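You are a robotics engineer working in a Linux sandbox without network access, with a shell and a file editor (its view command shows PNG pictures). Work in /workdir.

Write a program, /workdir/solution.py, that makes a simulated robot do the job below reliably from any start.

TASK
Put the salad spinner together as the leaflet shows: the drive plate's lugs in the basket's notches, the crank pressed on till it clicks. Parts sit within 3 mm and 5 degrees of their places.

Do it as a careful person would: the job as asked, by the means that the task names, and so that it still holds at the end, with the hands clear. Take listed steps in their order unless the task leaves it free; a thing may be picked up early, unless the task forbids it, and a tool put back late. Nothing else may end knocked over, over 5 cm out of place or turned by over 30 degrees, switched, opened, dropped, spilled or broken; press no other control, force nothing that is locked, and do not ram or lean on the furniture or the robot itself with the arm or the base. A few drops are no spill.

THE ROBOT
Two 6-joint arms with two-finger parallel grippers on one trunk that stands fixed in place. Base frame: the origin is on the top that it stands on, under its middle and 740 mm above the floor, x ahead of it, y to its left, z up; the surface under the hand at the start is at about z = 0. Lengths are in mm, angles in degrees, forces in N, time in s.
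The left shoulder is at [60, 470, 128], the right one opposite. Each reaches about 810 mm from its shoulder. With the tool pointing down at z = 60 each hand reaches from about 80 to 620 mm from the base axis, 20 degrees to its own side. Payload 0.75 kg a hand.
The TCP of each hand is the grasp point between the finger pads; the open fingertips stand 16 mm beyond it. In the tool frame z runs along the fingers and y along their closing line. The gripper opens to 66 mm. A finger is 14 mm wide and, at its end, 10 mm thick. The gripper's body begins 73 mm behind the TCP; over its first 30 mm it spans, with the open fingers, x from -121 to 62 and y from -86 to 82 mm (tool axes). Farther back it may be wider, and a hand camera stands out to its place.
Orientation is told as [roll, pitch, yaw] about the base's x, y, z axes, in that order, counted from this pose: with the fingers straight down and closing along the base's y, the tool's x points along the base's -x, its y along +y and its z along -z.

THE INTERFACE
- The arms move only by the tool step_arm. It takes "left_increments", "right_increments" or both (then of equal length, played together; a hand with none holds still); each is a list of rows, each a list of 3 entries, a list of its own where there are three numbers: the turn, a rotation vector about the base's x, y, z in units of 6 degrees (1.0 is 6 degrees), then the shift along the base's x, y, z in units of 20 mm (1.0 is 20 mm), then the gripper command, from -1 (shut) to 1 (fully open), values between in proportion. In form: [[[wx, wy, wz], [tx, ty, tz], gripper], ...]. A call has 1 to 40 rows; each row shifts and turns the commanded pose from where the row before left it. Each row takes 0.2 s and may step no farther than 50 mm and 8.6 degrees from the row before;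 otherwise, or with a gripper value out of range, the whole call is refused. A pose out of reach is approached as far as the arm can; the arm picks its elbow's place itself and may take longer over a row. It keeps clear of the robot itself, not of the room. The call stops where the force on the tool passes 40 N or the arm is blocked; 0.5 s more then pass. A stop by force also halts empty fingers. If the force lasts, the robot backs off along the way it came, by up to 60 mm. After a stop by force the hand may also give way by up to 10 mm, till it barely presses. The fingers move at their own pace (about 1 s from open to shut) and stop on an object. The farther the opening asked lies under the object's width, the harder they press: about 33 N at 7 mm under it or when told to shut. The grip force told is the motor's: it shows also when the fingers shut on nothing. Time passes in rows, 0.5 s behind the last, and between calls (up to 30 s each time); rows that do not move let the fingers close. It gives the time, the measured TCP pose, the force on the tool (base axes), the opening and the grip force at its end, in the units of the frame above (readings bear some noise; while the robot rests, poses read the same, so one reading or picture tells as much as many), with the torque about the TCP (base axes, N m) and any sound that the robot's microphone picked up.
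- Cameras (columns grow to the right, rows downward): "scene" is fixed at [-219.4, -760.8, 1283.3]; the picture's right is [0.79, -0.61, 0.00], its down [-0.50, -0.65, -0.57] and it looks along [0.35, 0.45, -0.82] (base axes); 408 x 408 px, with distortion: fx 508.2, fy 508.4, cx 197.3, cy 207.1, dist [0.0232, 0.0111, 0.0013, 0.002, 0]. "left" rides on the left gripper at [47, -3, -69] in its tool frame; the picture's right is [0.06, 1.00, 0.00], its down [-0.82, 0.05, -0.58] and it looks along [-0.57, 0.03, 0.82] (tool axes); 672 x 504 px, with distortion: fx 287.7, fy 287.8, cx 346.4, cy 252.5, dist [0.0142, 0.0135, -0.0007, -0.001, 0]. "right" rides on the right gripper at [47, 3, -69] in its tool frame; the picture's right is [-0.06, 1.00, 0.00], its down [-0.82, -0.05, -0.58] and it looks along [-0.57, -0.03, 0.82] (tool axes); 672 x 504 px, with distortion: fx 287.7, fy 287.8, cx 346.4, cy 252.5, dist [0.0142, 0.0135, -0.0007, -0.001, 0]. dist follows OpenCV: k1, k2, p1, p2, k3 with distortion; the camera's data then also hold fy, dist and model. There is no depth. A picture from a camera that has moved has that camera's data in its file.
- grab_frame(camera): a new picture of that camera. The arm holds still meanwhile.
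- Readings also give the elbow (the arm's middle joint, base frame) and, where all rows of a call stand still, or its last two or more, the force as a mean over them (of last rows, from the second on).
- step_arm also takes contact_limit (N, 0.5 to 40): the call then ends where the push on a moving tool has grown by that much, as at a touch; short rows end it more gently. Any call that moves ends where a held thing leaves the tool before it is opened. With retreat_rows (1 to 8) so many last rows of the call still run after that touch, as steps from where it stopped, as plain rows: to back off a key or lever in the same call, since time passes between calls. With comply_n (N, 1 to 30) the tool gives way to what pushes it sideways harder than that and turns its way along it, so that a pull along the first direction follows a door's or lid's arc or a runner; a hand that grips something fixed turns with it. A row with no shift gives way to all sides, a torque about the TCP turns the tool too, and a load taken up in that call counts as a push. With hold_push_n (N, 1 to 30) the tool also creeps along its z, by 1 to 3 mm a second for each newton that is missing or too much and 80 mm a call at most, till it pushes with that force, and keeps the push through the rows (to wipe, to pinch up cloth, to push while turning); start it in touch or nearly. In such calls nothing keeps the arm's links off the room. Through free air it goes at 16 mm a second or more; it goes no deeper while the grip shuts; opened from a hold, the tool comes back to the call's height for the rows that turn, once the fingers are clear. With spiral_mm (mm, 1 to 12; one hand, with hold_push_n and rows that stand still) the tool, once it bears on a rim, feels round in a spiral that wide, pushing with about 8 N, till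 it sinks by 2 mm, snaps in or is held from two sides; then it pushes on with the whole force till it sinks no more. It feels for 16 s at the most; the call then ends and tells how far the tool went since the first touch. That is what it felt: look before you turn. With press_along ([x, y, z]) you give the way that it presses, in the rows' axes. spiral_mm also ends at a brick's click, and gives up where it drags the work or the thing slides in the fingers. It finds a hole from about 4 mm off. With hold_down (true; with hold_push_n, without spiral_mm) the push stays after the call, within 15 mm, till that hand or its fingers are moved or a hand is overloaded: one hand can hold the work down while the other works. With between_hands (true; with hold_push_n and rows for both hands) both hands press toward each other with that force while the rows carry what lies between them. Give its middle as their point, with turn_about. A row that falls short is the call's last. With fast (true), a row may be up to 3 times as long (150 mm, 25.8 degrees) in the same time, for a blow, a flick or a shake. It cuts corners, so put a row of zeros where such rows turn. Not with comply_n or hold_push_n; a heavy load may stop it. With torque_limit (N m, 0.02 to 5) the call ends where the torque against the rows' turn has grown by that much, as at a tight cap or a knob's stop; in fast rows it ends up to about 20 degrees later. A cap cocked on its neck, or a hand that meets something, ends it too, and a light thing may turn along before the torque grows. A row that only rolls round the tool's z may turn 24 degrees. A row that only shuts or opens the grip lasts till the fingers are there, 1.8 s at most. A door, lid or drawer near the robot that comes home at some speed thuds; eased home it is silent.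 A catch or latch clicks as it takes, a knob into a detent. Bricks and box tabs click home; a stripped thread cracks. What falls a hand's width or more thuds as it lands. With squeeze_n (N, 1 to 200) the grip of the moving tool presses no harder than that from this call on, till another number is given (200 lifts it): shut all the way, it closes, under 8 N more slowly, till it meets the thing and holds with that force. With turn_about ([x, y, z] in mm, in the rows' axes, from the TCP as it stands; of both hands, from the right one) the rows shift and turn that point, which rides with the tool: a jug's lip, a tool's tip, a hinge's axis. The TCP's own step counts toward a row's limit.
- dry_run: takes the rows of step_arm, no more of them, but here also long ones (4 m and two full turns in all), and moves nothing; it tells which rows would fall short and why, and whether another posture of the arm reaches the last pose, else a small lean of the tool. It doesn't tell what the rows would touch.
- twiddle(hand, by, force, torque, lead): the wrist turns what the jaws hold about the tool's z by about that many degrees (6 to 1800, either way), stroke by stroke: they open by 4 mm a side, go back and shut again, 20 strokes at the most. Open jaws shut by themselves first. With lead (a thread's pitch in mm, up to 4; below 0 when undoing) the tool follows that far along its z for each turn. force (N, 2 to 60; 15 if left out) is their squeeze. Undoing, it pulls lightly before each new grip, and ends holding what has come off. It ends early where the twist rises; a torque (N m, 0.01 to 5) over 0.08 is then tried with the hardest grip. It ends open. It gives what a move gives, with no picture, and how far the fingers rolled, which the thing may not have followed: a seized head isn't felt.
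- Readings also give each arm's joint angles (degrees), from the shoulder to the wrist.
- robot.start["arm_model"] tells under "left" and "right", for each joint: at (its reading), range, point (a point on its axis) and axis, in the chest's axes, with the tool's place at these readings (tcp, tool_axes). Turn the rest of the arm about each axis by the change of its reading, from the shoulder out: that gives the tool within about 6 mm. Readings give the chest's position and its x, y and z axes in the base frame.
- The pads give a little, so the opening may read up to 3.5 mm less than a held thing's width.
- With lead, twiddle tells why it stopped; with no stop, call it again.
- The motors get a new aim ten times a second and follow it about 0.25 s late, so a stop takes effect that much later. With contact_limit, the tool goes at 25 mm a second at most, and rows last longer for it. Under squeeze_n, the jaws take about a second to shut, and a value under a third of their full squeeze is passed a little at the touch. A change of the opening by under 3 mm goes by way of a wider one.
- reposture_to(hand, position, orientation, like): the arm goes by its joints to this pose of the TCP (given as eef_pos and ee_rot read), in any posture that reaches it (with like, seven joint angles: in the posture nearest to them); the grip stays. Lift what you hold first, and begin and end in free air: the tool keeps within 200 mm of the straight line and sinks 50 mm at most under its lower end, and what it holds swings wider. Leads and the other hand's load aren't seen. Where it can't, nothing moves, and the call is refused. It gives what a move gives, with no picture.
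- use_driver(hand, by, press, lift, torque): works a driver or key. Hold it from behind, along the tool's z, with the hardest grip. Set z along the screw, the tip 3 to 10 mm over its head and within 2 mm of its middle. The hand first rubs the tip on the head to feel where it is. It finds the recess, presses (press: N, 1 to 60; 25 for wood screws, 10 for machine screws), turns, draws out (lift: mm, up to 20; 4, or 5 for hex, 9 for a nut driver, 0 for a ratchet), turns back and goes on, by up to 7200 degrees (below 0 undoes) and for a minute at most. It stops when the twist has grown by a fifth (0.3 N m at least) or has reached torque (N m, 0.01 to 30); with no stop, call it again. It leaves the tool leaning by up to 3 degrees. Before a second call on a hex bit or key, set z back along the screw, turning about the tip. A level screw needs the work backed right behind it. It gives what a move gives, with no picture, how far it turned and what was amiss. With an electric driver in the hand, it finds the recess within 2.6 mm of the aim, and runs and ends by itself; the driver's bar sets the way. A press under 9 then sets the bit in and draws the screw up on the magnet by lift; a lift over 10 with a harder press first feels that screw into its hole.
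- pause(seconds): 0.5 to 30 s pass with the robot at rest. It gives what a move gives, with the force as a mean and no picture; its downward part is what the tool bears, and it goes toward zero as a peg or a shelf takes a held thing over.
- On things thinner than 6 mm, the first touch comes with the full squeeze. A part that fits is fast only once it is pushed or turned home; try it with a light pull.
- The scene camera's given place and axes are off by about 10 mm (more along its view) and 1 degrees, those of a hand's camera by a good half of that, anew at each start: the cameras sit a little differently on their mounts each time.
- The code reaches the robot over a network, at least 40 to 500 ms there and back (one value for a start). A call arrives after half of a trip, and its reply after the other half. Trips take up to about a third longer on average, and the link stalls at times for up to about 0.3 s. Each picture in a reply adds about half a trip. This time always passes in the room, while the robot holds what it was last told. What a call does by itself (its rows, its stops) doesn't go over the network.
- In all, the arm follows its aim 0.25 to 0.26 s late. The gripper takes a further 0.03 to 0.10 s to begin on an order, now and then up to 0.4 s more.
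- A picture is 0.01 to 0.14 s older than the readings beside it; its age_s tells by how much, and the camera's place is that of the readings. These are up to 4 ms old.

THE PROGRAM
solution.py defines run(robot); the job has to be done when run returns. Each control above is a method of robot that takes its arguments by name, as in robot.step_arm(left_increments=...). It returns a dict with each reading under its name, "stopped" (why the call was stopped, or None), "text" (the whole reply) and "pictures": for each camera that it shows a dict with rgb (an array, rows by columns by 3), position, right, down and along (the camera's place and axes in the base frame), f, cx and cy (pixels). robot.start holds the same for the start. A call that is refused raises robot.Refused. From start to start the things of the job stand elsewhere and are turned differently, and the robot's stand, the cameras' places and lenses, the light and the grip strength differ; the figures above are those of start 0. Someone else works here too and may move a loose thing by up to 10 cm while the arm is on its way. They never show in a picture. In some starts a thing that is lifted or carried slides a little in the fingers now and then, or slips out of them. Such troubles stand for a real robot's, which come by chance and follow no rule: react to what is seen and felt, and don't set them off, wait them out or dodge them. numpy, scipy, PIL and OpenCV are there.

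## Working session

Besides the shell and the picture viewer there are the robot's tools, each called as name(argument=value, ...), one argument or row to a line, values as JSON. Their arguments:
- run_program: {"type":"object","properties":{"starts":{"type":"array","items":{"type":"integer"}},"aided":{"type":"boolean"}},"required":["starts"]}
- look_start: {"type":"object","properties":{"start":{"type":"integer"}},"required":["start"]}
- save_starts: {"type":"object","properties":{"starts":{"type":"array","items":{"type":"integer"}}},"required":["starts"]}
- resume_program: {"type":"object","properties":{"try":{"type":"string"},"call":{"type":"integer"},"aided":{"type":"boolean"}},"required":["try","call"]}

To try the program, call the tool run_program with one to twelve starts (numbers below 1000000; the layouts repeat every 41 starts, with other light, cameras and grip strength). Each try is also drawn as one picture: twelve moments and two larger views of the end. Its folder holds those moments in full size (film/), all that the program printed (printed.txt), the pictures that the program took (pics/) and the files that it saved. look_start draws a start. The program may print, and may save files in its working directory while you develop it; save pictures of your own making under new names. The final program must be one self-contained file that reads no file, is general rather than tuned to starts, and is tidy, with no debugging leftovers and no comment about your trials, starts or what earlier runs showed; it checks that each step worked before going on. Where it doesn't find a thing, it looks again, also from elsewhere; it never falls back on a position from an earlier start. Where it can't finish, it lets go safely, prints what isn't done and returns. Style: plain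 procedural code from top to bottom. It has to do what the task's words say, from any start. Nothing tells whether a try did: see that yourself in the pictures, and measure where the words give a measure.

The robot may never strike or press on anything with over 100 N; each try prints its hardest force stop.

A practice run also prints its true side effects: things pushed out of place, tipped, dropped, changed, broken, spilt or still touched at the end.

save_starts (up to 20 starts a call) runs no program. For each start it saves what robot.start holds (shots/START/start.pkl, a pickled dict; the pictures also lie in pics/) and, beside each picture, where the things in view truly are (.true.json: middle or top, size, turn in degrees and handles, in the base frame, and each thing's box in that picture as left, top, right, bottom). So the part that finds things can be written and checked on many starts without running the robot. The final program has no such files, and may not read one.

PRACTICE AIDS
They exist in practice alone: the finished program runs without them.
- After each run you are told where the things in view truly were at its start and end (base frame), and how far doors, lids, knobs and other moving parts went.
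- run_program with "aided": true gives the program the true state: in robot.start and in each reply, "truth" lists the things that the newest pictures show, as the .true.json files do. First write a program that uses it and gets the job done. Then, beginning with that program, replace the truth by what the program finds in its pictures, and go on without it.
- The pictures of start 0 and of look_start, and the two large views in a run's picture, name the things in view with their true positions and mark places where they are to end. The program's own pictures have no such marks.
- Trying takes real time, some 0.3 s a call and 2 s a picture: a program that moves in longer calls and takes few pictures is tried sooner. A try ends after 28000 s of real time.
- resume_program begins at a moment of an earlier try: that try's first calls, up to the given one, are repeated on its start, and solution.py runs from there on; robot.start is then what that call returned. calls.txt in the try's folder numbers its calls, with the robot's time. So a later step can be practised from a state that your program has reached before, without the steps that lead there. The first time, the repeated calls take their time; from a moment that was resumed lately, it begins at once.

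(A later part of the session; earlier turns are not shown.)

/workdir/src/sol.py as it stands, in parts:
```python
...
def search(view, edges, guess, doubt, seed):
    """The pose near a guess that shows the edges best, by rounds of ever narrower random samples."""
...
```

View /tmp/lugs.png

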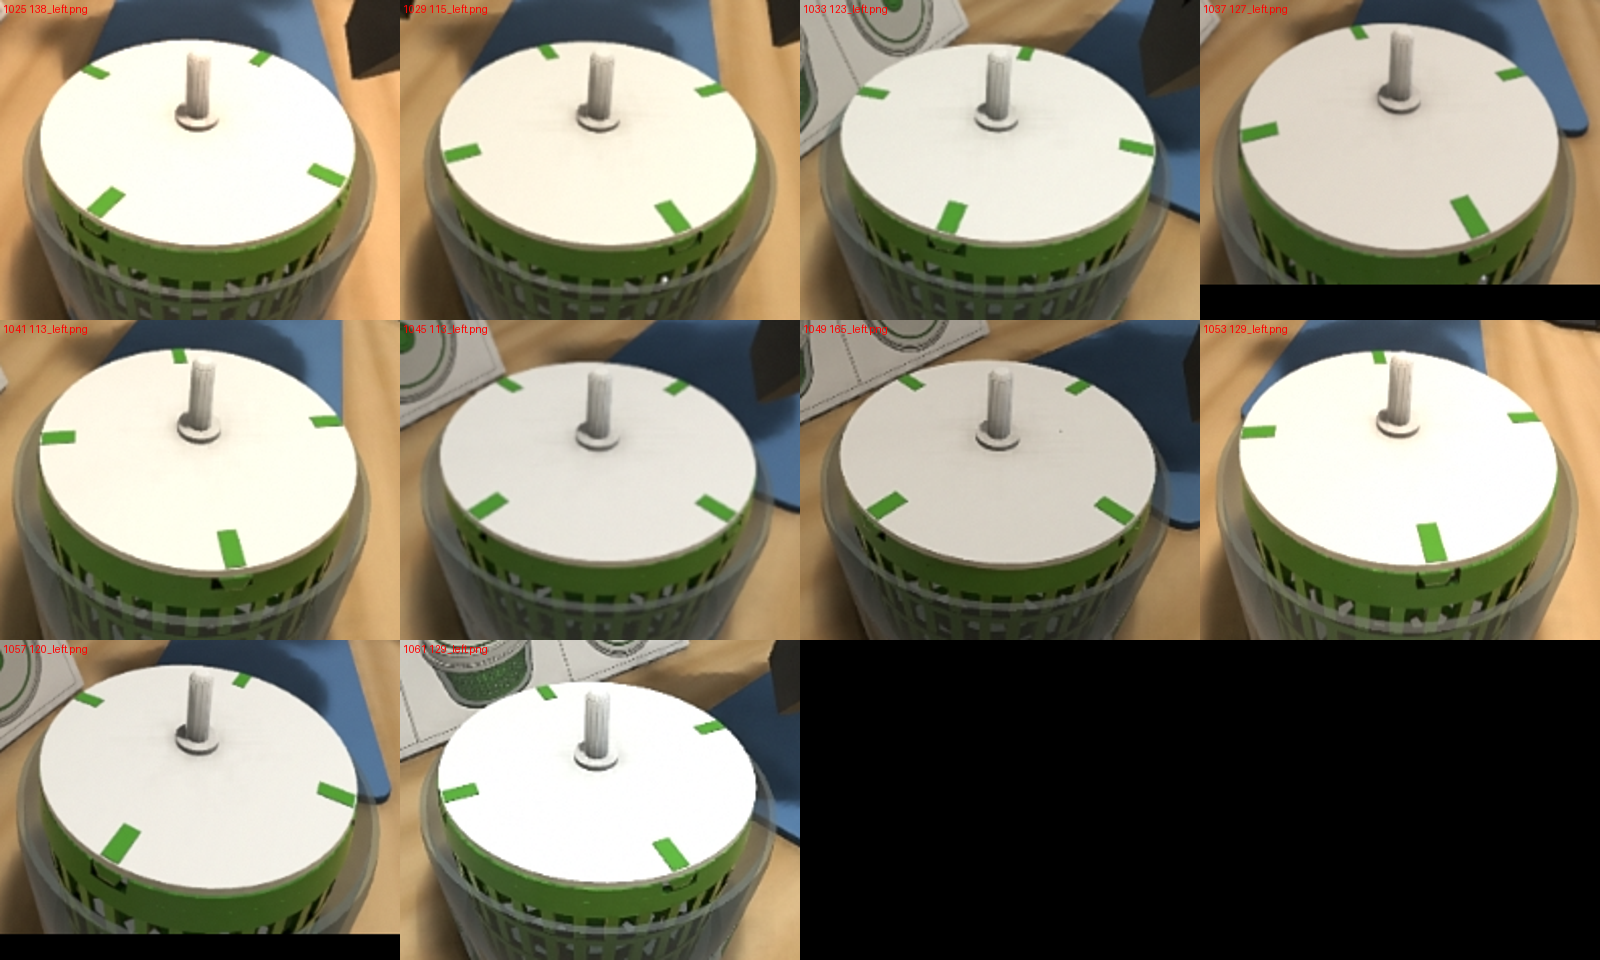

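run_program(
  starts=[2051,2052,2053,2055,2056,2057,2059,2060,2061,2063,2064,2065],
)

```text
start 2051: the program ran to its end; ended at 443 s after 171 calls; force stops 0; side effects: none; picture: runs/033_start2051/film.png
truly, at the start (base frame, mm): spinner bowl middle [274.0, 23.0, 43.0], turned -92.0 degrees; spinner basket middle [152.0, 258.0, 52.0], turned -9.0 degrees; drive plate middle [239.0, -195.0, 31.0], turned -102.0 degrees; spinner lid middle [300.0, -433.0, 28.0], turned -18.0 degrees; spinner crank middle [231.0, 440.0, 27.0], turned -129.0 degrees; salad spinner leaflet middle [513.0, -15.0, 133.0], turned -84.0 degrees; cream cutting board middle [241.0, 293.0, 4.0], turned -92.0 degrees; blue cutting board middle [246.0, -305.0, 4.0], turned -92.0 degrees
truly, at the end (base frame, mm): spinner bowl middle [274.0, 23.0, 43.0], turned -92.0 degrees; spinner basket middle [274.0, 22.0, 51.0], turned -14.0 degrees; spinner lid middle [274.0, 24.0, 99.0], turned -13.0 degrees; spinner crank middle [299.0, 36.0, 140.0], turned -62.0 degrees; blue cutting board middle [246.0, -305.0, 4.0], turned -92.0 degrees; cream cutting board middle [241.0, 293.0, 4.0], turned -92.0 degrees; grater housing middle [320.0, -610.0, 76.0], turned -90.0 degrees; grater crank middle [206.0, -595.0, 12.0], turned 162.0 degrees
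The basket is in place.
The plate is in place.
The lid is in place.
The crank is in place.
The salad spinner is put together.

start 2052: the program ran to its end; ended at 270 s after 146 calls; force stops 0; side effects: none; picture: runs/033_start2052/film.png
truly, at the start (base frame, mm): spinner bowl middle [302.0, 27.0, 43.0], turned -86.0 degrees; spinner basket middle [335.0, 242.0, 52.0], turned 4.0 degrees; drive plate middle [306.0, -170.0, 31.0], turned -94.0 degrees; spinner lid middle [296.0, -452.0, 29.0], turned -175.0 degrees; spinner crank middle [294.0, 423.0, 27.0], turned 48.0 degrees; cream cutting board middle [307.0, 287.0, 4.0], turned -90.0 degrees; blue cutting board middle [310.0, -295.0, 4.0], turned -90.0 degrees; salad spinner leaflet middle [560.0, 63.0, 133.0], turned -87.0 degrees
truly, at the end (base frame, mm): spinner bowl middle [302.0, 27.0, 43.0], turned -86.0 degrees; spinner basket middle [302.0, 27.0, 51.0], turned 2.0 degrees; spinner lid middle [301.0, 26.0, 99.0], turned -158.0 degrees; spinner crank middle [281.0, 45.0, 140.0], turned 47.0 degrees; blue cutting board middle [310.0, -295.0, 4.0], turned -90.0 degrees; cream cutting board middle [307.0, 287.0, 4.0], turned -90.0 degrees; grater housing middle [370.0, -610.0, 76.0], turned -90.0 degrees; grater crank middle [256.0, -595.0, 12.0], turned 162.0 degrees
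The basket is in place.
The plate is in place.
The lid is in place.
The crank is in place.
The salad spinner is put together.

start 2053: the program ran to its end; ended at 265 s after 143 calls; force stops 0; side effects: none; picture: runs/033_start2053/film.png
truly, at the start (base frame, mm): spinner bowl middle [279.0, 7.0, 43.0], turned -92.0 degrees; spinner basket middle [276.0, 216.0, 52.0], turned -67.0 degrees; drive plate middle [202.0, -191.0, 31.0], turned 5.0 degrees; spinner lid middle [346.0, -425.0, 29.0], turned 119.0 degrees; spinner crank middle [270.0, 390.0, 27.0], turned 53.0 degrees; blue cutting board middle [298.0, -293.0, 4.0], turned -88.0 degrees; cream cutting board middle [268.0, 289.0, 4.0], turned -87.0 degrees; salad spinner leaflet middle [564.0, 52.0, 133.0], turned -78.0 degrees
truly, at the end (base frame, mm): spinner bowl middle [279.0, 8.0, 43.0], turned -92.0 degrees; spinner basket middle [280.0, 8.0, 51.0], turned -58.0 degrees; spinner lid middle [280.0, 9.0, 99.0], turned 113.0 degrees; spinner crank middle [260.0, 27.0, 140.0], turned 48.0 degrees; blue cutting board middle [298.0, -293.0, 4.0], turned -88.0 degrees; cream cutting board middle [268.0, 289.0, 4.0], turned -87.0 degrees; grater housing middle [370.0, -610.0, 76.0], turned -90.0 degrees; grater crank middle [256.0, -595.0, 12.0], turned 162.0 degrees
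The basket is in place.
The plate is in place.
The lid is in place.
The crank is in place.
The salad spinner is put together.

start 2055: the program ran to its end; ended at 317 s after 159 calls; force stops 0; side effects: none; picture: runs/033_start2055/film.png
truly, at the start (base frame, mm): spinner bowl middle [298.0, 110.0, 43.0], turned -83.0 degrees; spinner basket middle [323.0, 314.0, 52.0], turned 176.0 degrees; drive plate middle [211.0, -98.0, 31.0], turned 0.0 degrees; spinner lid middle [230.0, -320.0, 28.0], turned 157.0 degrees; spinner crank middle [279.0, 526.0, 27.0], turned -107.0 degrees; blue cutting board middle [310.0, -195.0, 4.0], turned -90.0 degrees; cream cutting board middle [304.0, 393.0, 4.0], turned -88.0 degrees; salad spinner leaflet middle [560.0, 168.0, 133.0], turned -84.0 degrees
truly, at the end (base frame, mm): spinner bowl middle [298.0, 110.0, 43.0], turned -83.0 degrees; spinner basket middle [298.0, 110.0, 51.0], turned -176.0 degrees; spinner lid middle [297.0, 109.0, 99.0], turned -140.0 degrees; spinner crank middle [324.0, 104.0, 140.0], turned -102.0 degrees; grater housing middle [370.0, -510.0, 76.0], turned -90.0 degrees; cream cutting board middle [304.0, 393.0, 4.0], turned -88.0 degrees; grater crank middle [256.0, -495.0, 12.0], turned 162.0 degrees; blue cutting board middle [310.0, -195.0, 4.0], turned -90.0 degrees; salad spinner leaflet middle [560.0, 168.0, 133.0], turned -84.0 degrees; cheese grater leaflet middle [594.0, -640.0, 133.0], turned -90.0 degrees; cheddar cube middle [360.0, -755.0, 24.0], turned -82.0 degrees
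The basket is in place.
The plate is in place.
The lid is in place.
The crank is in place.
The salad spinner is put together.

start 2056: the program ran to its end; ended at 313 s after 153 calls; force stops 0; side effects: none; picture: runs/033_start2056/film.png
truly, at the start (base frame, mm): spinner bowl middle [302.0, 115.0, 43.0], turned -89.0 degrees; spinner basket middle [195.0, 304.0, 52.0], turned -98.0 degrees; drive plate middle [291.0, -89.0, 31.0], turned -102.0 degrees; spinner lid middle [254.0, -327.0, 29.0], turned 7.0 degrees; spinner crank middle [251.0, 532.0, 27.0], turned -158.0 degrees; blue cutting board middle [298.0, -199.0, 4.0], turned -92.0 degrees; cream cutting board middle [281.0, 386.0, 4.0], turned -93.0 degrees; salad spinner leaflet middle [584.0, 135.0, 133.0], turned -81.0 degrees
truly, at the end (base frame, mm): spinner bowl middle [302.0, 115.0, 43.0], turned -89.0 degrees; spinner basket middle [302.0, 114.0, 51.0], turned -104.0 degrees; spinner lid middle [301.0, 114.0, 99.0], turned 54.0 degrees; spinner crank middle [315.0, 90.0, 140.0], turned -151.0 degrees; grater housing middle [370.0, -510.0, 76.0], turned -90.0 degrees; cream cutting board middle [281.0, 386.0, 4.0], turned -93.0 degrees; grater crank middle [256.0, -495.0, 12.0], turned 162.0 degrees; blue cutting board middle [298.0, -199.0, 4.0], turned -92.0 degrees; cheese grater leaflet middle [594.0, -640.0, 133.0], turned -90.0 degrees; salad spinner leaflet middle [584.0, 135.0, 133.0], turned -81.0 degrees; cheddar cube middle [360.0, -755.0, 24.0], turned -82.0 degrees
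The basket is in place.
The plate is in place.
The lid is in place.
The crank is in place.
The salad spinner is put together.

start 2057: the program ran to its end; ended at 320 s after 164 calls; force stops 0; side effects: none; picture: runs/033_start2057/film.png
truly, at the start (base frame, mm): spinner bowl middle [325.0, 26.0, 43.0], turned -95.0 degrees; spinner basket middle [251.0, 216.0, 52.0], turned 178.0 degrees; drive plate middle [287.0, -188.0, 31.0], turned -96.0 degrees; spinner lid middle [274.0, -404.0, 29.0], turned 79.0 degrees; spinner crank middle [371.0, 403.0, 27.0], turned 137.0 degrees; salad spinner leaflet middle [552.0, -86.0, 133.0], turned -90.0 degrees; cream cutting board middle [298.0, 293.0, 4.0], turned -87.0 degrees; blue cutting board middle [305.0, -297.0, 4.0], turned -86.0 degrees
truly, at the end (base frame, mm): spinner bowl middle [325.0, 26.0, 43.0], turned -95.0 degrees; spinner basket middle [325.0, 26.0, 51.0], turned -178.0 degrees; spinner lid middle [323.0, 26.0, 99.0], turned 98.0 degrees; spinner crank middle [300.0, 11.0, 140.0], turned 123.0 degrees; blue cutting board middle [305.0, -297.0, 4.0], turned -86.0 degrees; cream cutting board middle [298.0, 293.0, 4.0], turned -87.0 degrees; grater housing middle [370.0, -610.0, 76.0], turned -90.0 degrees; grater crank middle [256.0, -595.0, 12.0], turned 162.0 degrees
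The basket is in place.
The plate is in place.
The lid is in place.
The crank has slipped out of the fingers.
The crank is in place.
The salad spinner is put together.

start 2059: the program ran to its end; ended at 326 s after 154 calls; force stops 0; side effects: none; picture: runs/033_start2059/film.png
truly, at the start (base frame, mm): spinner bowl middle [333.0, 39.0, 43.0], turned -86.0 degrees; spinner basket middle [200.0, 295.0, 52.0], turned -82.0 degrees; drive plate middle [202.0, -183.0, 31.0], turned -79.0 degrees; spinner lid middle [395.0, -391.0, 29.0], turned 177.0 degrees; spinner crank middle [401.0, 374.0, 27.0], turned -150.0 degrees; cream cutting board middle [299.0, 324.0, 4.0], turned -99.0 degrees; blue cutting board middle [310.0, -295.0, 4.0], turned -90.0 degrees; salad spinner leaflet middle [610.0, 39.0, 133.0], turned -86.0 degrees
truly, at the end (base frame, mm): spinner bowl middle [333.0, 39.0, 43.0], turned -86.0 degrees; spinner basket middle [333.0, 39.0, 51.0], turned -71.0 degrees; spinner lid middle [333.0, 37.0, 99.0], turned -162.0 degrees; spinner crank middle [347.0, 15.0, 140.0], turned -147.0 degrees; cream cutting board middle [299.0, 324.0, 4.0], turned -99.0 degrees; blue cutting board middle [310.0, -295.0, 4.0], turned -90.0 degrees; grater housing middle [370.0, -610.0, 76.0], turned -90.0 degrees; grater crank middle [256.0, -595.0, 12.0], turned 162.0 degrees
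The basket is in place.
The plate is in place.
The lid is in place.
The crank is in place.
The salad spinner is put together.

start 2060: the program ran to its end; ended at 343 s after 172 calls; force stops 0; side effects: none; picture: runs/033_start2060/film.png
truly, at the start (base frame, mm): spinner bowl middle [252.0, 5.0, 43.0], turned -89.0 degrees; spinner basket middle [154.0, 280.0, 52.0], turned -173.0 degrees; drive plate middle [197.0, -203.0, 31.0], turned 92.0 degrees; spinner lid middle [286.0, -457.0, 28.0], turned 104.0 degrees; spinner crank middle [303.0, 268.0, 27.0], turned 53.0 degrees; blue cutting board middle [260.0, -295.0, 4.0], turned -90.0 degrees; salad spinner leaflet middle [553.0, -68.0, 133.0], turned -103.0 degrees; cream cutting board middle [240.0, 296.0, 4.0], turned -95.0 degrees
truly, at the end (base frame, mm): spinner bowl middle [252.0, 5.0, 43.0], turned -89.0 degrees; spinner basket middle [252.0, 5.0, 51.0], turned -175.0 degrees; spinner lid middle [253.0, 4.0, 99.0], turned 112.0 degrees; spinner crank middle [228.0, 16.0, 140.0], turned 65.0 degrees; blue cutting board middle [260.0, -295.0, 4.0], turned -90.0 degrees; grater housing middle [320.0, -610.0, 76.0], turned -90.0 degrees; cream cutting board middle [240.0, 296.0, 4.0], turned -95.0 degrees; grater crank middle [206.0, -595.0, 12.0], turned 162.0 degrees
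The basket is in place.
The plate is in place.
The lid is in place.
The crank has slipped out of the fingers.
The crank has slipped out of the fingers.
The crank is in place.
The salad spinner is put together.

start 2061: the program ran to its end; ended at 342 s after 157 calls; force stops 0; side effects: none; picture: runs/033_start2061/film.png
truly, at the start (base frame, mm): spinner bowl middle [274.0, 106.0, 43.0], turned -91.0 degrees; spinner basket middle [232.0, 346.0, 52.0], turned -135.0 degrees; drive plate middle [337.0, -90.0, 31.0], turned -6.0 degrees; spinner lid middle [231.0, -310.0, 29.0], turned 12.0 degrees; spinner crank middle [389.0, 481.0, 27.0], turned -98.0 degrees; blue cutting board middle [291.0, -204.0, 4.0], turned -93.0 degrees; salad spinner leaflet middle [562.0, 27.0, 133.0], turned -97.0 degrees; cream cutting board middle [299.0, 369.0, 4.0], turned -92.0 degrees
truly, at the end (base frame, mm): spinner bowl middle [274.0, 106.0, 43.0], turned -91.0 degrees; spinner basket middle [274.0, 106.0, 51.0], turned -134.0 degrees; spinner lid middle [273.0, 105.0, 99.0], turned 14.0 degrees; spinner crank middle [297.0, 92.0, 140.0], turned -119.0 degrees; grater housing middle [370.0, -510.0, 76.0], turned -90.0 degrees; cream cutting board middle [299.0, 369.0, 4.0], turned -92.0 degrees; grater crank middle [256.0, -495.0, 12.0], turned 162.0 degrees; blue cutting board middle [291.0, -204.0, 4.0], turned -93.0 degrees; cheese grater leaflet middle [594.0, -640.0, 133.0], turned -90.0 degrees; cheddar cube middle [360.0, -755.0, 24.0], turned -82.0 degrees
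The basket is in place.
The plate is in place.
The lid is in place.
The crank is in place.
The salad spinner is put together.

start 2063: the program ran to its end; ended at 316 s after 167 calls; force stops 0; side effects: none; picture: runs/033_start2063/film.png
truly, at the start (base frame, mm): spinner bowl middle [287.0, -38.0, 43.0], turned -89.0 degrees; spinner basket middle [225.0, 215.0, 52.0], turned 92.0 degrees; drive plate middle [281.0, -233.0, 31.0], turned -96.0 degrees; spinner lid middle [383.0, -428.0, 29.0], turned -92.0 degrees; spinner crank middle [238.0, 347.0, 27.0], turned 95.0 degrees; blue cutting board middle [300.0, -342.0, 4.0], turned -86.0 degrees; salad spinner leaflet middle [580.0, 86.0, 133.0], turned -91.0 degrees; cream cutting board middle [322.0, 229.0, 4.0], turned -87.0 degrees
truly, at the end (base frame, mm): spinner bowl middle [287.0, -38.0, 43.0], turned -89.0 degrees; spinner basket middle [288.0, -38.0, 51.0], turned 135.0 degrees; spinner lid middle [287.0, -39.0, 99.0], turned -83.0 degrees; spinner crank middle [264.0, -52.0, 140.0], turned 118.0 degrees; blue cutting board middle [300.0, -342.0, 4.0], turned -86.0 degrees; cream cutting board middle [322.0, 229.0, 4.0], turned -87.0 degrees; grater housing middle [370.0, -660.0, 76.0], turned -90.0 degrees; grater crank middle [256.0, -645.0, 12.0], turned 162.0 degrees
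The basket is in place.
The plate is in place.
The lid is in place.
The crank is in place.
The salad spinner is put together.

start 2064: the program ran to its end; ended at 317 s after 138 calls; force stops 0; side effects: none; picture: runs/033_start2064/film.png
truly, at the start (base frame, mm): spinner bowl middle [300.0, 10.0, 43.0], turned -90.0 degrees; spinner basket middle [360.0, 222.0, 52.0], turned -81.0 degrees; drive plate middle [268.0, -194.0, 31.0], turned -82.0 degrees; spinner lid middle [349.0, -437.0, 29.0], turned -84.0 degrees; spinner crank middle [346.0, 387.0, 27.0], turned -111.0 degrees; cream cutting board middle [323.0, 270.0, 4.0], turned -90.0 degrees; blue cutting board middle [317.0, -294.0, 4.0], turned -87.0 degrees; salad spinner leaflet middle [602.0, -60.0, 133.0], turned -90.0 degrees
truly, at the end (base frame, mm): spinner bowl middle [300.0, 10.0, 43.0], turned -90.0 degrees; spinner basket middle [300.0, 10.0, 51.0], turned -74.0 degrees; spinner lid middle [300.0, 12.0, 99.0], turned -78.0 degrees; spinner crank middle [324.0, -2.0, 140.0], turned -120.0 degrees; blue cutting board middle [317.0, -294.0, 4.0], turned -87.0 degrees; grater housing middle [370.0, -610.0, 76.0], turned -90.0 degrees; cream cutting board middle [323.0, 270.0, 4.0], turned -90.0 degrees; grater crank middle [256.0, -595.0, 12.0], turned 162.0 degrees
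The basket is in place.
The plate is in place.
The lid is in place.
The crank is in place.
The salad spinner is put together.

start 2065: the program ran to its end; ended at 476 s after 198 calls; force stops 0; side effects: none; picture: runs/033_start2065/film.png
truly, at the start (base frame, mm): spinner bowl middle [328.0, 7.0, 43.0], turned -92.0 degrees; spinner basket middle [261.0, 227.0, 52.0], turned -93.0 degrees; drive plate middle [214.0, -233.0, 31.0], turned -161.0 degrees; spinner lid middle [324.0, -426.0, 29.0], turned 2.0 degrees; spinner crank middle [310.0, 389.0, 27.0], turned 156.0 degrees; blue cutting board middle [329.0, -311.0, 4.0], turned -84.0 degrees; cream cutting board middle [317.0, 286.0, 4.0], turned -95.0 degrees; salad spinner leaflet middle [592.0, -106.0, 133.0], turned -85.0 degrees
truly, at the end (base frame, mm): spinner bowl middle [328.0, 7.0, 43.0], turned -92.0 degrees; spinner basket middle [328.0, 7.0, 51.0], turned -84.0 degrees; spinner lid middle [327.0, 7.0, 99.0], turned 25.0 degrees; spinner crank middle [316.0, -18.0, 140.0], turned 157.0 degrees; blue cutting board middle [329.0, -311.0, 4.0], turned -84.0 degrees; cream cutting board middle [317.0, 286.0, 4.0], turned -95.0 degrees; grater housing middle [370.0, -610.0, 76.0], turned -90.0 degrees; grater crank middle [256.0, -595.0, 12.0], turned 162.0 degrees
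The basket has slipped out of the fingers.
The basket has slipped out of the fingers.
The basket is in place.
The plate is in place.
The lid is in place.
The crank is in place.
The salad spinner is put together.
```

```bash
cd /workdir; ls runs | cut -c1-3 | sort | uniq -c | tr '\n' ' '; echo; python3 - <<'E'
import glob,re,numpy as np,collections
C=collections.defaultdict(collections.Counter)
for f in sorted(glob.glob('runs/*/log.txt')):
    E={}
    for l in open(f):
        m=re.search(r' END (\w+) .*TRUE\((-?\d+) (-?\d+) (-?\d+) y(-?\d+) t(\d+)\)',l)
        if m: E[m[1]]=np.array(m.groups()[1:],float)
    if len(E)==5 and abs(E['crank'][2]-121)<=1 and abs(E['lid'][2]-78)<=1:
        for k in ('basket','plate','lid','crank'):
            C[k][round(float(np.hypot(*(E[k]-E['bowl'])[:2])),1)]+=1
for k in C: print(k,sorted(C[k].items()))
E
```

```text
      1 002       1 004       2 005       4 007       1 008       2 009       1 010       1 011       1 012       1 013       1 014       1 015       1 016       8 017       1 018       4 019       1 020       8 021      10 022       6 023       1 024       6 025       1 026       1 027       5 028       5 029       6 030       1 031      10 032      12 033 
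basket [(0.0, 15), (1.0, 26), (1.4, 5)]
plate [(0.0, 6), (1.0, 20), (1.4, 9), (2.0, 5), (2.2, 6)]
lid [(0.0, 3), (1.0, 23), (1.4, 15), (2.0, 3), (2.2, 2)]
crank [(0.0, 11), (1.0, 13), (1.4, 13), (2.0, 2), (2.2, 6), (2.8, 1)]
```

run_program(
  starts=[3092,3093,3094,3096,3097,3098,3100,3101,3102,3104,3105,3106],
)

```text
start 3092: the program ran to its end; ended at 348 s after 168 calls; force stops 0; side effects: none; picture: runs/034_start3092/film.png
truly, at the start (base frame, mm): spinner bowl middle [292.0, 8.0, 43.0], turned -92.0 degrees; spinner basket middle [300.0, 220.0, 52.0], turned -65.0 degrees; drive plate middle [263.0, -175.0, 31.0], turned -178.0 degrees; spinner lid middle [301.0, -431.0, 29.0], turned -110.0 degrees; spinner crank middle [309.0, 375.0, 27.0], turned 27.0 degrees; blue cutting board middle [310.0, -299.0, 4.0], turned -88.0 degrees; cream cutting board middle [310.0, 280.0, 4.0], turned -90.0 degrees; salad spinner leaflet middle [580.0, -26.0, 133.0], turned -97.0 degrees
truly, at the end (base frame, mm): spinner bowl middle [292.0, 8.0, 43.0], turned -92.0 degrees; spinner basket middle [292.0, 9.0, 51.0], turned -59.0 degrees; spinner lid middle [292.0, 9.0, 99.0], turned -106.0 degrees; spinner crank middle [279.0, 33.0, 140.0], turned 32.0 degrees; blue cutting board middle [310.0, -299.0, 4.0], turned -88.0 degrees; cream cutting board middle [310.0, 280.0, 4.0], turned -90.0 degrees; grater housing middle [370.0, -610.0, 76.0], turned -90.0 degrees; grater crank middle [256.0, -595.0, 12.0], turned 162.0 degrees
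The basket is in place.
The plate is in place.
The lid is in place.
The crank is in place.
The salad spinner is put together.

start 3093: the program ran to its end; ended at 294 s after 145 calls; force stops 0; side effects: none; picture: runs/034_start3093/film.png
truly, at the start (base frame, mm): spinner bowl middle [310.0, 65.0, 43.0], turned -87.0 degrees; spinner basket middle [238.0, 274.0, 52.0], turned 62.0 degrees; drive plate middle [273.0, -130.0, 31.0], turned 96.0 degrees; spinner lid middle [318.0, -373.0, 29.0], turned -114.0 degrees; spinner crank middle [285.0, 502.0, 24.0], turned -126.0 degrees; cream cutting board middle [295.0, 332.0, 4.0], turned -89.0 degrees; blue cutting board middle [319.0, -237.0, 4.0], turned -88.0 degrees; salad spinner leaflet middle [607.0, 7.0, 133.0], turned -79.0 degrees
truly, at the end (base frame, mm): spinner bowl middle [310.0, 65.0, 43.0], turned -87.0 degrees; spinner basket middle [310.0, 65.0, 51.0], turned 61.0 degrees; spinner lid middle [308.0, 66.0, 99.0], turned -99.0 degrees; spinner crank middle [328.0, 47.0, 140.0], turned -135.0 degrees; grater housing middle [370.0, -560.0, 76.0], turned -90.0 degrees; cream cutting board middle [295.0, 332.0, 4.0], turned -89.0 degrees; grater crank middle [256.0, -545.0, 12.0], turned 162.0 degrees; blue cutting board middle [319.0, -237.0, 4.0], turned -88.0 degrees
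The basket is in place.
The plate is in place.
The lid is in place.
The crank is in place.
The salad spinner is put together.

start 3094: the program ran to its end; ended at 323 s after 150 calls; force stops 0; side effects: none; picture: runs/034_start3094/film.png
truly, at the start (base frame, mm): spinner bowl middle [307.0, 12.0, 43.0], turned -97.0 degrees; spinner basket middle [192.0, 248.0, 52.0], turned -63.0 degrees; drive plate middle [207.0, -197.0, 31.0], turned -95.0 degrees; spinner lid middle [296.0, -436.0, 29.0], turned -16.0 degrees; spinner crank middle [247.0, 447.0, 24.0], turned 124.0 degrees; cream cutting board middle [262.0, 280.0, 4.0], turned -92.0 degrees; salad spinner leaflet middle [574.0, -118.0, 133.0], turned -79.0 degrees; blue cutting board middle [289.0, -293.0, 4.0], turned -90.0 degrees
truly, at the end (base frame, mm): spinner bowl middle [307.0, 12.0, 43.0], turned -97.0 degrees; spinner basket middle [308.0, 12.0, 51.0], turned -59.0 degrees; spinner lid middle [307.0, 13.0, 99.0], turned -13.0 degrees; spinner crank middle [289.0, 33.0, 140.0], turned 44.0 degrees; blue cutting board middle [289.0, -293.0, 4.0], turned -90.0 degrees; cream cutting board middle [262.0, 280.0, 4.0], turned -92.0 degrees; grater housing middle [370.0, -610.0, 76.0], turned -90.0 degrees; grater crank middle [256.0, -595.0, 12.0], turned 162.0 degrees; salad spinner leaflet middle [574.0, -118.0, 133.0], turned -79.0 degrees
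The basket is in place.
The plate is in place.
The lid is in place.
The crank is in place.
The salad spinner is put together.

start 3096: the program ran to its end; ended at 345 s after 170 calls; force stops 0; side effects: none; picture: runs/034_start3096/film.png
truly, at the start (base frame, mm): spinner bowl middle [290.0, 222.0, 43.0], turned -91.0 degrees; spinner basket middle [256.0, 403.0, 52.0], turned -92.0 degrees; drive plate middle [291.0, 23.0, 31.0], turned -97.0 degrees; spinner lid middle [226.0, -225.0, 27.0], turned 66.0 degrees; spinner crank middle [391.0, 419.0, 27.0], turned -47.0 degrees; grater housing middle [370.0, -410.0, 76.0], turned -90.0 degrees; cheese grater leaflet middle [594.0, -540.0, 133.0], turned -90.0 degrees; grater crank middle [256.0, -395.0, 12.0], turned 162.0 degrees; cheddar cube middle [360.0, -655.0, 24.0], turned -82.0 degrees; cream cutting board middle [310.0, 480.0, 4.0], turned -90.0 degrees; small cheese slab middle [360.0, -655.0, 3.0], turned -90.0 degrees; salad spinner leaflet middle [609.0, 233.0, 133.0], turned -101.0 degrees; blue cutting board middle [306.0, -86.0, 4.0], turned -87.0 degrees
truly, at the end (base frame, mm): spinner bowl middle [290.0, 221.0, 43.0], turned -91.0 degrees; spinner basket middle [290.0, 222.0, 51.0], turned -89.0 degrees; spinner lid middle [290.0, 223.0, 99.0], turned 68.0 degrees; spinner crank middle [317.0, 230.0, 140.0], turned -75.0 degrees; grater housing middle [370.0, -410.0, 76.0], turned -90.0 degrees; grater crank middle [256.0, -395.0, 12.0], turned 162.0 degrees; cream cutting board middle [310.0, 480.0, 4.0], turned -90.0 degrees; cheddar cube middle [360.0, -655.0, 24.0], turned -82.0 degrees; cheese grater leaflet middle [594.0, -540.0, 133.0], turned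 -90.0 degrees; grating drum middle [250.0, -680.0, 36.0], turned 0.0 degrees; small cheese slab middle [360.0, -655.0, 3.0], turned -90.0 degrees; salad spinner leaflet middle [609.0, 233.0, 133.0], turned -101.0 degrees; drum rest middle [250.0, -690.0, 12.0], turned -90.0 degrees; blue cutting board middle [306.0, -86.0, 4.0], turned -87.0 degrees
The basket is in place.
The plate is in place.
The lid is in place.
The crank is in place.
The salad spinner is put together.

start 3097: the program ran to its end; ended at 343 s after 156 calls; force stops 0; side effects: none; picture: runs/034_start3097/film.png
truly, at the start (base frame, mm): spinner bowl middle [250.0, -40.0, 43.0], turned -90.0 degrees; spinner basket middle [204.0, 166.0, 52.0], turned 40.0 degrees; drive plate middle [287.0, -241.0, 31.0], turned 5.0 degrees; spinner lid middle [318.0, -494.0, 28.0], turned -81.0 degrees; spinner crank middle [352.0, 308.0, 27.0], turned 157.0 degrees; salad spinner leaflet middle [515.0, -38.0, 133.0], turned -87.0 degrees; blue cutting board middle [283.0, -342.0, 4.0], turned -91.0 degrees; cream cutting board middle [260.0, 230.0, 4.0], turned -90.0 degrees; grater housing middle [320.0, -660.0, 76.0], turned -90.0 degrees; grater crank middle [206.0, -645.0, 12.0], turned 162.0 degrees
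truly, at the end (base frame, mm): spinner bowl middle [250.0, -40.0, 43.0], turned -90.0 degrees; spinner basket middle [250.0, -40.0, 51.0], turned 62.0 degrees; spinner lid middle [250.0, -41.0, 99.0], turned -62.0 degrees; spinner crank middle [238.0, -66.0, 140.0], turned 153.0 degrees; blue cutting board middle [283.0, -342.0, 4.0], turned -91.0 degrees; cream cutting board middle [260.0, 230.0, 4.0], turned -90.0 degrees; grater housing middle [320.0, -660.0, 76.0], turned -90.0 degrees; grater crank middle [206.0, -645.0, 12.0], turned 162.0 degrees
The basket is in place.
The plate is in place.
The lid is in place.
The crank is in place.
The salad spinner is put together.

start 3098: the program ran to its end; ended at 359 s after 160 calls; force stops 0; side effects: none; picture: runs/034_start3098/film.png
truly, at the start (base frame, mm): spinner bowl middle [238.0, 113.0, 43.0], turned -90.0 degrees; spinner basket middle [257.0, 319.0, 52.0], turned 32.0 degrees; drive plate middle [245.0, -86.0, 31.0], turned -106.0 degrees; spinner lid middle [204.0, -281.0, 29.0], turned 177.0 degrees; spinner crank middle [279.0, 502.0, 27.0], turned -119.0 degrees; grater housing middle [320.0, -510.0, 76.0], turned -90.0 degrees; cheese grater leaflet middle [544.0, -640.0, 133.0], turned -90.0 degrees; grater crank middle [206.0, -495.0, 12.0], turned 162.0 degrees; cream cutting board middle [240.0, 371.0, 4.0], turned -92.0 degrees; salad spinner leaflet middle [529.0, 116.0, 133.0], turned -104.0 degrees; blue cutting board middle [243.0, -197.0, 4.0], turned -96.0 degrees
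truly, at the end (base frame, mm): spinner bowl middle [237.0, 113.0, 43.0], turned -90.0 degrees; spinner basket middle [236.0, 113.0, 51.0], turned 33.0 degrees; spinner lid middle [236.0, 114.0, 99.0], turned 168.0 degrees; spinner crank middle [260.0, 102.0, 140.0], turned -115.0 degrees; grater housing middle [320.0, -510.0, 76.0], turned -90.0 degrees; cream cutting board middle [240.0, 371.0, 4.0], turned -92.0 degrees; grater crank middle [206.0, -495.0, 12.0], turned 162.0 degrees; blue cutting board middle [243.0, -197.0, 4.0], turned -97.0 degrees; cheese grater leaflet middle [544.0, -640.0, 133.0], turned -90.0 degrees; salad spinner leaflet middle [529.0, 116.0, 133.0], turned -104.0 degrees; cheddar cube middle [310.0, -755.0, 24.0], turned -82.0 degrees; small cheese slab middle [310.0, -755.0, 3.0], turned -90.0 degrees
The basket is in place.
The plate is in place.
The lid is in place.
The crank is in place.
The salad spinner is put together.

start 3100: the program ran to its end; ended at 531 s after 207 calls; force stops 0; side effects: none; picture: runs/034_start3100/film.png
truly, at the start (base frame, mm): spinner bowl middle [315.0, 14.0, 43.0], turned -85.0 degrees; spinner basket middle [291.0, 271.0, 52.0], turned -52.0 degrees; drive plate middle [258.0, -179.0, 31.0], turned -173.0 degrees; spinner lid middle [280.0, -389.0, 29.0], turned -180.0 degrees; spinner crank middle [224.0, 446.0, 27.0], turned -153.0 degrees; cream cutting board middle [281.0, 312.0, 4.0], turned -94.0 degrees; salad spinner leaflet middle [541.0, -43.0, 133.0], turned -92.0 degrees; blue cutting board middle [317.0, -291.0, 4.0], turned -90.0 degrees
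truly, at the end (base frame, mm): spinner bowl middle [315.0, 14.0, 43.0], turned -85.0 degrees; spinner basket middle [315.0, 15.0, 51.0], turned -43.0 degrees; spinner lid middle [316.0, 14.0, 99.0], turned -170.0 degrees; spinner crank middle [337.0, -3.0, 140.0], turned -131.0 degrees; cream cutting board middle [281.0, 312.0, 4.0], turned -94.0 degrees; blue cutting board middle [317.0, -291.0, 4.0], turned -90.0 degrees; grater housing middle [370.0, -610.0, 76.0], turned -90.0 degrees; grater crank middle [256.0, -595.0, 12.0], turned 162.0 degrees
The basket is in place.
The plate is in place.
The lid is in place.
The crank is in place.
The salad spinner is put together.

start 3101: the program ran to its end; ended at 365 s after 167 calls; force stops 0; side effects: none; picture: runs/034_start3101/film.png
truly, at the start (base frame, mm): spinner bowl middle [250.0, 60.0, 43.0], turned -90.0 degrees; spinner basket middle [207.0, 259.0, 52.0], turned -69.0 degrees; drive plate middle [297.0, -174.0, 31.0], turned -170.0 degrees; spinner lid middle [270.0, -398.0, 29.0], turned -173.0 degrees; spinner crank middle [342.0, 404.0, 27.0], turned 172.0 degrees; salad spinner leaflet middle [537.0, 32.0, 133.0], turned -96.0 degrees; cream cutting board middle [260.0, 330.0, 4.0], turned -90.0 degrees; blue cutting board middle [266.0, -249.0, 4.0], turned -95.0 degrees
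truly, at the end (base frame, mm): spinner bowl middle [250.0, 60.0, 43.0], turned -90.0 degrees; spinner basket middle [249.0, 59.0, 51.0], turned -74.0 degrees; spinner lid middle [249.0, 59.0, 99.0], turned -165.0 degrees; spinner crank middle [241.0, 33.0, 140.0], turned 166.0 degrees; grater housing middle [320.0, -560.0, 76.0], turned -90.0 degrees; cream cutting board middle [260.0, 330.0, 4.0], turned -90.0 degrees; blue cutting board middle [266.0, -249.0, 4.0], turned -95.0 degrees; grater crank middle [206.0, -545.0, 12.0], turned 162.0 degrees; cheese grater leaflet middle [544.0, -690.0, 133.0], turned -90.0 degrees
The basket is in place.
The plate is in place.
The lid is in place.
The crank is in place.
The salad spinner is put together.

start 3102: the program ran to its end; ended at 342 s after 162 calls; force stops 0; side effects: none; picture: runs/034_start3102/film.png
truly, at the start (base frame, mm): spinner bowl middle [345.0, 76.0, 43.0], turned 177.0 degrees; spinner basket middle [223.0, 360.0, 52.0], turned 97.0 degrees; drive plate middle [274.0, -137.0, 31.0], turned -99.0 degrees; spinner lid middle [225.0, -354.0, 29.0], turned -4.0 degrees; spinner crank middle [372.0, 485.0, 27.0], turned -118.0 degrees; grater housing middle [370.0, -560.0, 76.0], turned -90.0 degrees; grater crank middle [256.0, -545.0, 12.0], turned 162.0 degrees; cream cutting board middle [301.0, 356.0, 4.0], turned -101.0 degrees; cheese grater leaflet middle [594.0, -690.0, 133.0], turned -90.0 degrees; blue cutting board middle [286.0, -247.0, 4.0], turned -89.0 degrees; salad spinner leaflet middle [613.0, 67.0, 133.0], turned -74.0 degrees; cheddar cube middle [360.0, -805.0, 24.0], turned -82.0 degrees; small cheese slab middle [360.0, -805.0, 3.0],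 turned -90.0 degrees
truly, at the end (base frame, mm): spinner bowl middle [345.0, 76.0, 43.0], turned 176.0 degrees; spinner basket middle [346.0, 76.0, 51.0], turned 93.0 degrees; spinner lid middle [346.0, 77.0, 99.0], turned 61.0 degrees; spinner crank middle [361.0, 54.0, 140.0], turned -148.0 degrees; cream cutting board middle [301.0, 356.0, 4.0], turned -101.0 degrees; grater housing middle [370.0, -560.0, 76.0], turned -90.0 degrees; grater crank middle [256.0, -545.0, 12.0], turned 162.0 degrees; blue cutting board middle [286.0, -247.0, 4.0], turned -89.0 degrees
The basket is in place.
The plate is in place.
The lid is in place.
The crank is in place.
The salad spinner is put together.

start 3104: the program ran to its end; ended at 363 s after 176 calls; force stops 0; side effects: none; picture: runs/034_start3104/film.png
truly, at the start (base frame, mm): spinner bowl middle [306.0, 35.0, 43.0], turned -89.0 degrees; spinner basket middle [303.0, 284.0, 52.0], turned 170.0 degrees; drive plate middle [300.0, -185.0, 31.0], turned -100.0 degrees; spinner lid middle [395.0, -402.0, 29.0], turned 163.0 degrees; spinner crank middle [341.0, 413.0, 27.0], turned -44.0 degrees; cream cutting board middle [260.0, 323.0, 4.0], turned -100.0 degrees; salad spinner leaflet middle [575.0, -40.0, 133.0], turned -97.0 degrees; blue cutting board middle [310.0, -295.0, 4.0], turned -90.0 degrees
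truly, at the end (base frame, mm): spinner bowl middle [306.0, 35.0, 43.0], turned -89.0 degrees; spinner basket middle [306.0, 35.0, 51.0], turned 169.0 degrees; spinner lid middle [306.0, 36.0, 99.0], turned 169.0 degrees; spinner crank middle [333.0, 36.0, 140.0], turned -87.0 degrees; blue cutting board middle [310.0, -295.0, 4.0], turned -90.0 degrees; cream cutting board middle [260.0, 323.0, 4.0], turned -100.0 degrees; grater housing middle [370.0, -610.0, 76.0], turned -90.0 degrees; grater crank middle [256.0, -595.0, 12.0], turned 162.0 degrees
The basket is in place.
The plate is in place.
The lid is in place.
The crank is in place.
The salad spinner is put together.

start 3105: the program ran to its end; ended at 319 s after 151 calls; force stops 0; side effects: none; picture: runs/034_start3105/film.png
truly, at the start (base frame, mm): spinner bowl middle [304.0, 11.0, 43.0], turned -90.0 degrees; spinner basket middle [255.0, 221.0, 52.0], turned 72.0 degrees; drive plate middle [322.0, -200.0, 31.0], turned 86.0 degrees; spinner lid middle [298.0, -418.0, 29.0], turned -3.0 degrees; spinner crank middle [393.0, 285.0, 27.0], turned 17.0 degrees; cream cutting board middle [308.0, 285.0, 4.0], turned -79.0 degrees; blue cutting board middle [290.0, -296.0, 4.0], turned -95.0 degrees; salad spinner leaflet middle [610.0, 52.0, 133.0], turned -77.0 degrees
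truly, at the end (base frame, mm): spinner bowl middle [304.0, 11.0, 43.0], turned -91.0 degrees; spinner basket middle [303.0, 10.0, 51.0], turned 81.0 degrees; spinner lid middle [303.0, 9.0, 99.0], turned -9.0 degrees; spinner crank middle [293.0, 34.0, 140.0], turned 23.0 degrees; blue cutting board middle [290.0, -296.0, 4.0], turned -95.0 degrees; grater housing middle [370.0, -610.0, 76.0], turned -90.0 degrees; cream cutting board middle [308.0, 285.0, 4.0], turned -79.0 degrees; grater crank middle [256.0, -595.0, 12.0], turned 162.0 degrees
The basket is in place.
The plate is in place.
The lid is in place.
The crank is in place.
The salad spinner is put together.

start 3106: the program ran to its end; ended at 399 s after 172 calls; force stops 0; side effects: none; picture: runs/034_start3106/film.png
truly, at the start (base frame, mm): spinner bowl middle [313.0, 5.0, 43.0], turned -90.0 degrees; spinner basket middle [261.0, 231.0, 52.0], turned 153.0 degrees; drive plate middle [305.0, -193.0, 31.0], turned -99.0 degrees; spinner lid middle [394.0, -400.0, 29.0], turned -99.0 degrees; spinner crank middle [268.0, 410.0, 27.0], turned 154.0 degrees; cream cutting board middle [327.0, 290.0, 4.0], turned -85.0 degrees; salad spinner leaflet middle [597.0, -39.0, 133.0], turned -81.0 degrees; blue cutting board middle [318.0, -303.0, 4.0], turned -89.0 degrees
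truly, at the end (base frame, mm): spinner bowl middle [313.0, 5.0, 43.0], turned -90.0 degrees; spinner basket middle [313.0, 5.0, 51.0], turned 171.0 degrees; spinner lid middle [312.0, 6.0, 99.0], turned -106.0 degrees; spinner crank middle [301.0, -19.0, 140.0], turned 155.0 degrees; blue cutting board middle [318.0, -303.0, 4.0], turned -89.0 degrees; cream cutting board middle [327.0, 290.0, 4.0], turned -85.0 degrees; grater housing middle [370.0, -610.0, 76.0], turned -90.0 degrees; grater crank middle [256.0, -595.0, 12.0], turned 162.0 degrees
The basket has slipped out of the fingers.
The basket is in place.
The plate is in place.
The lid is in place.
The crank is in place.
The salad spinner is put together.
```

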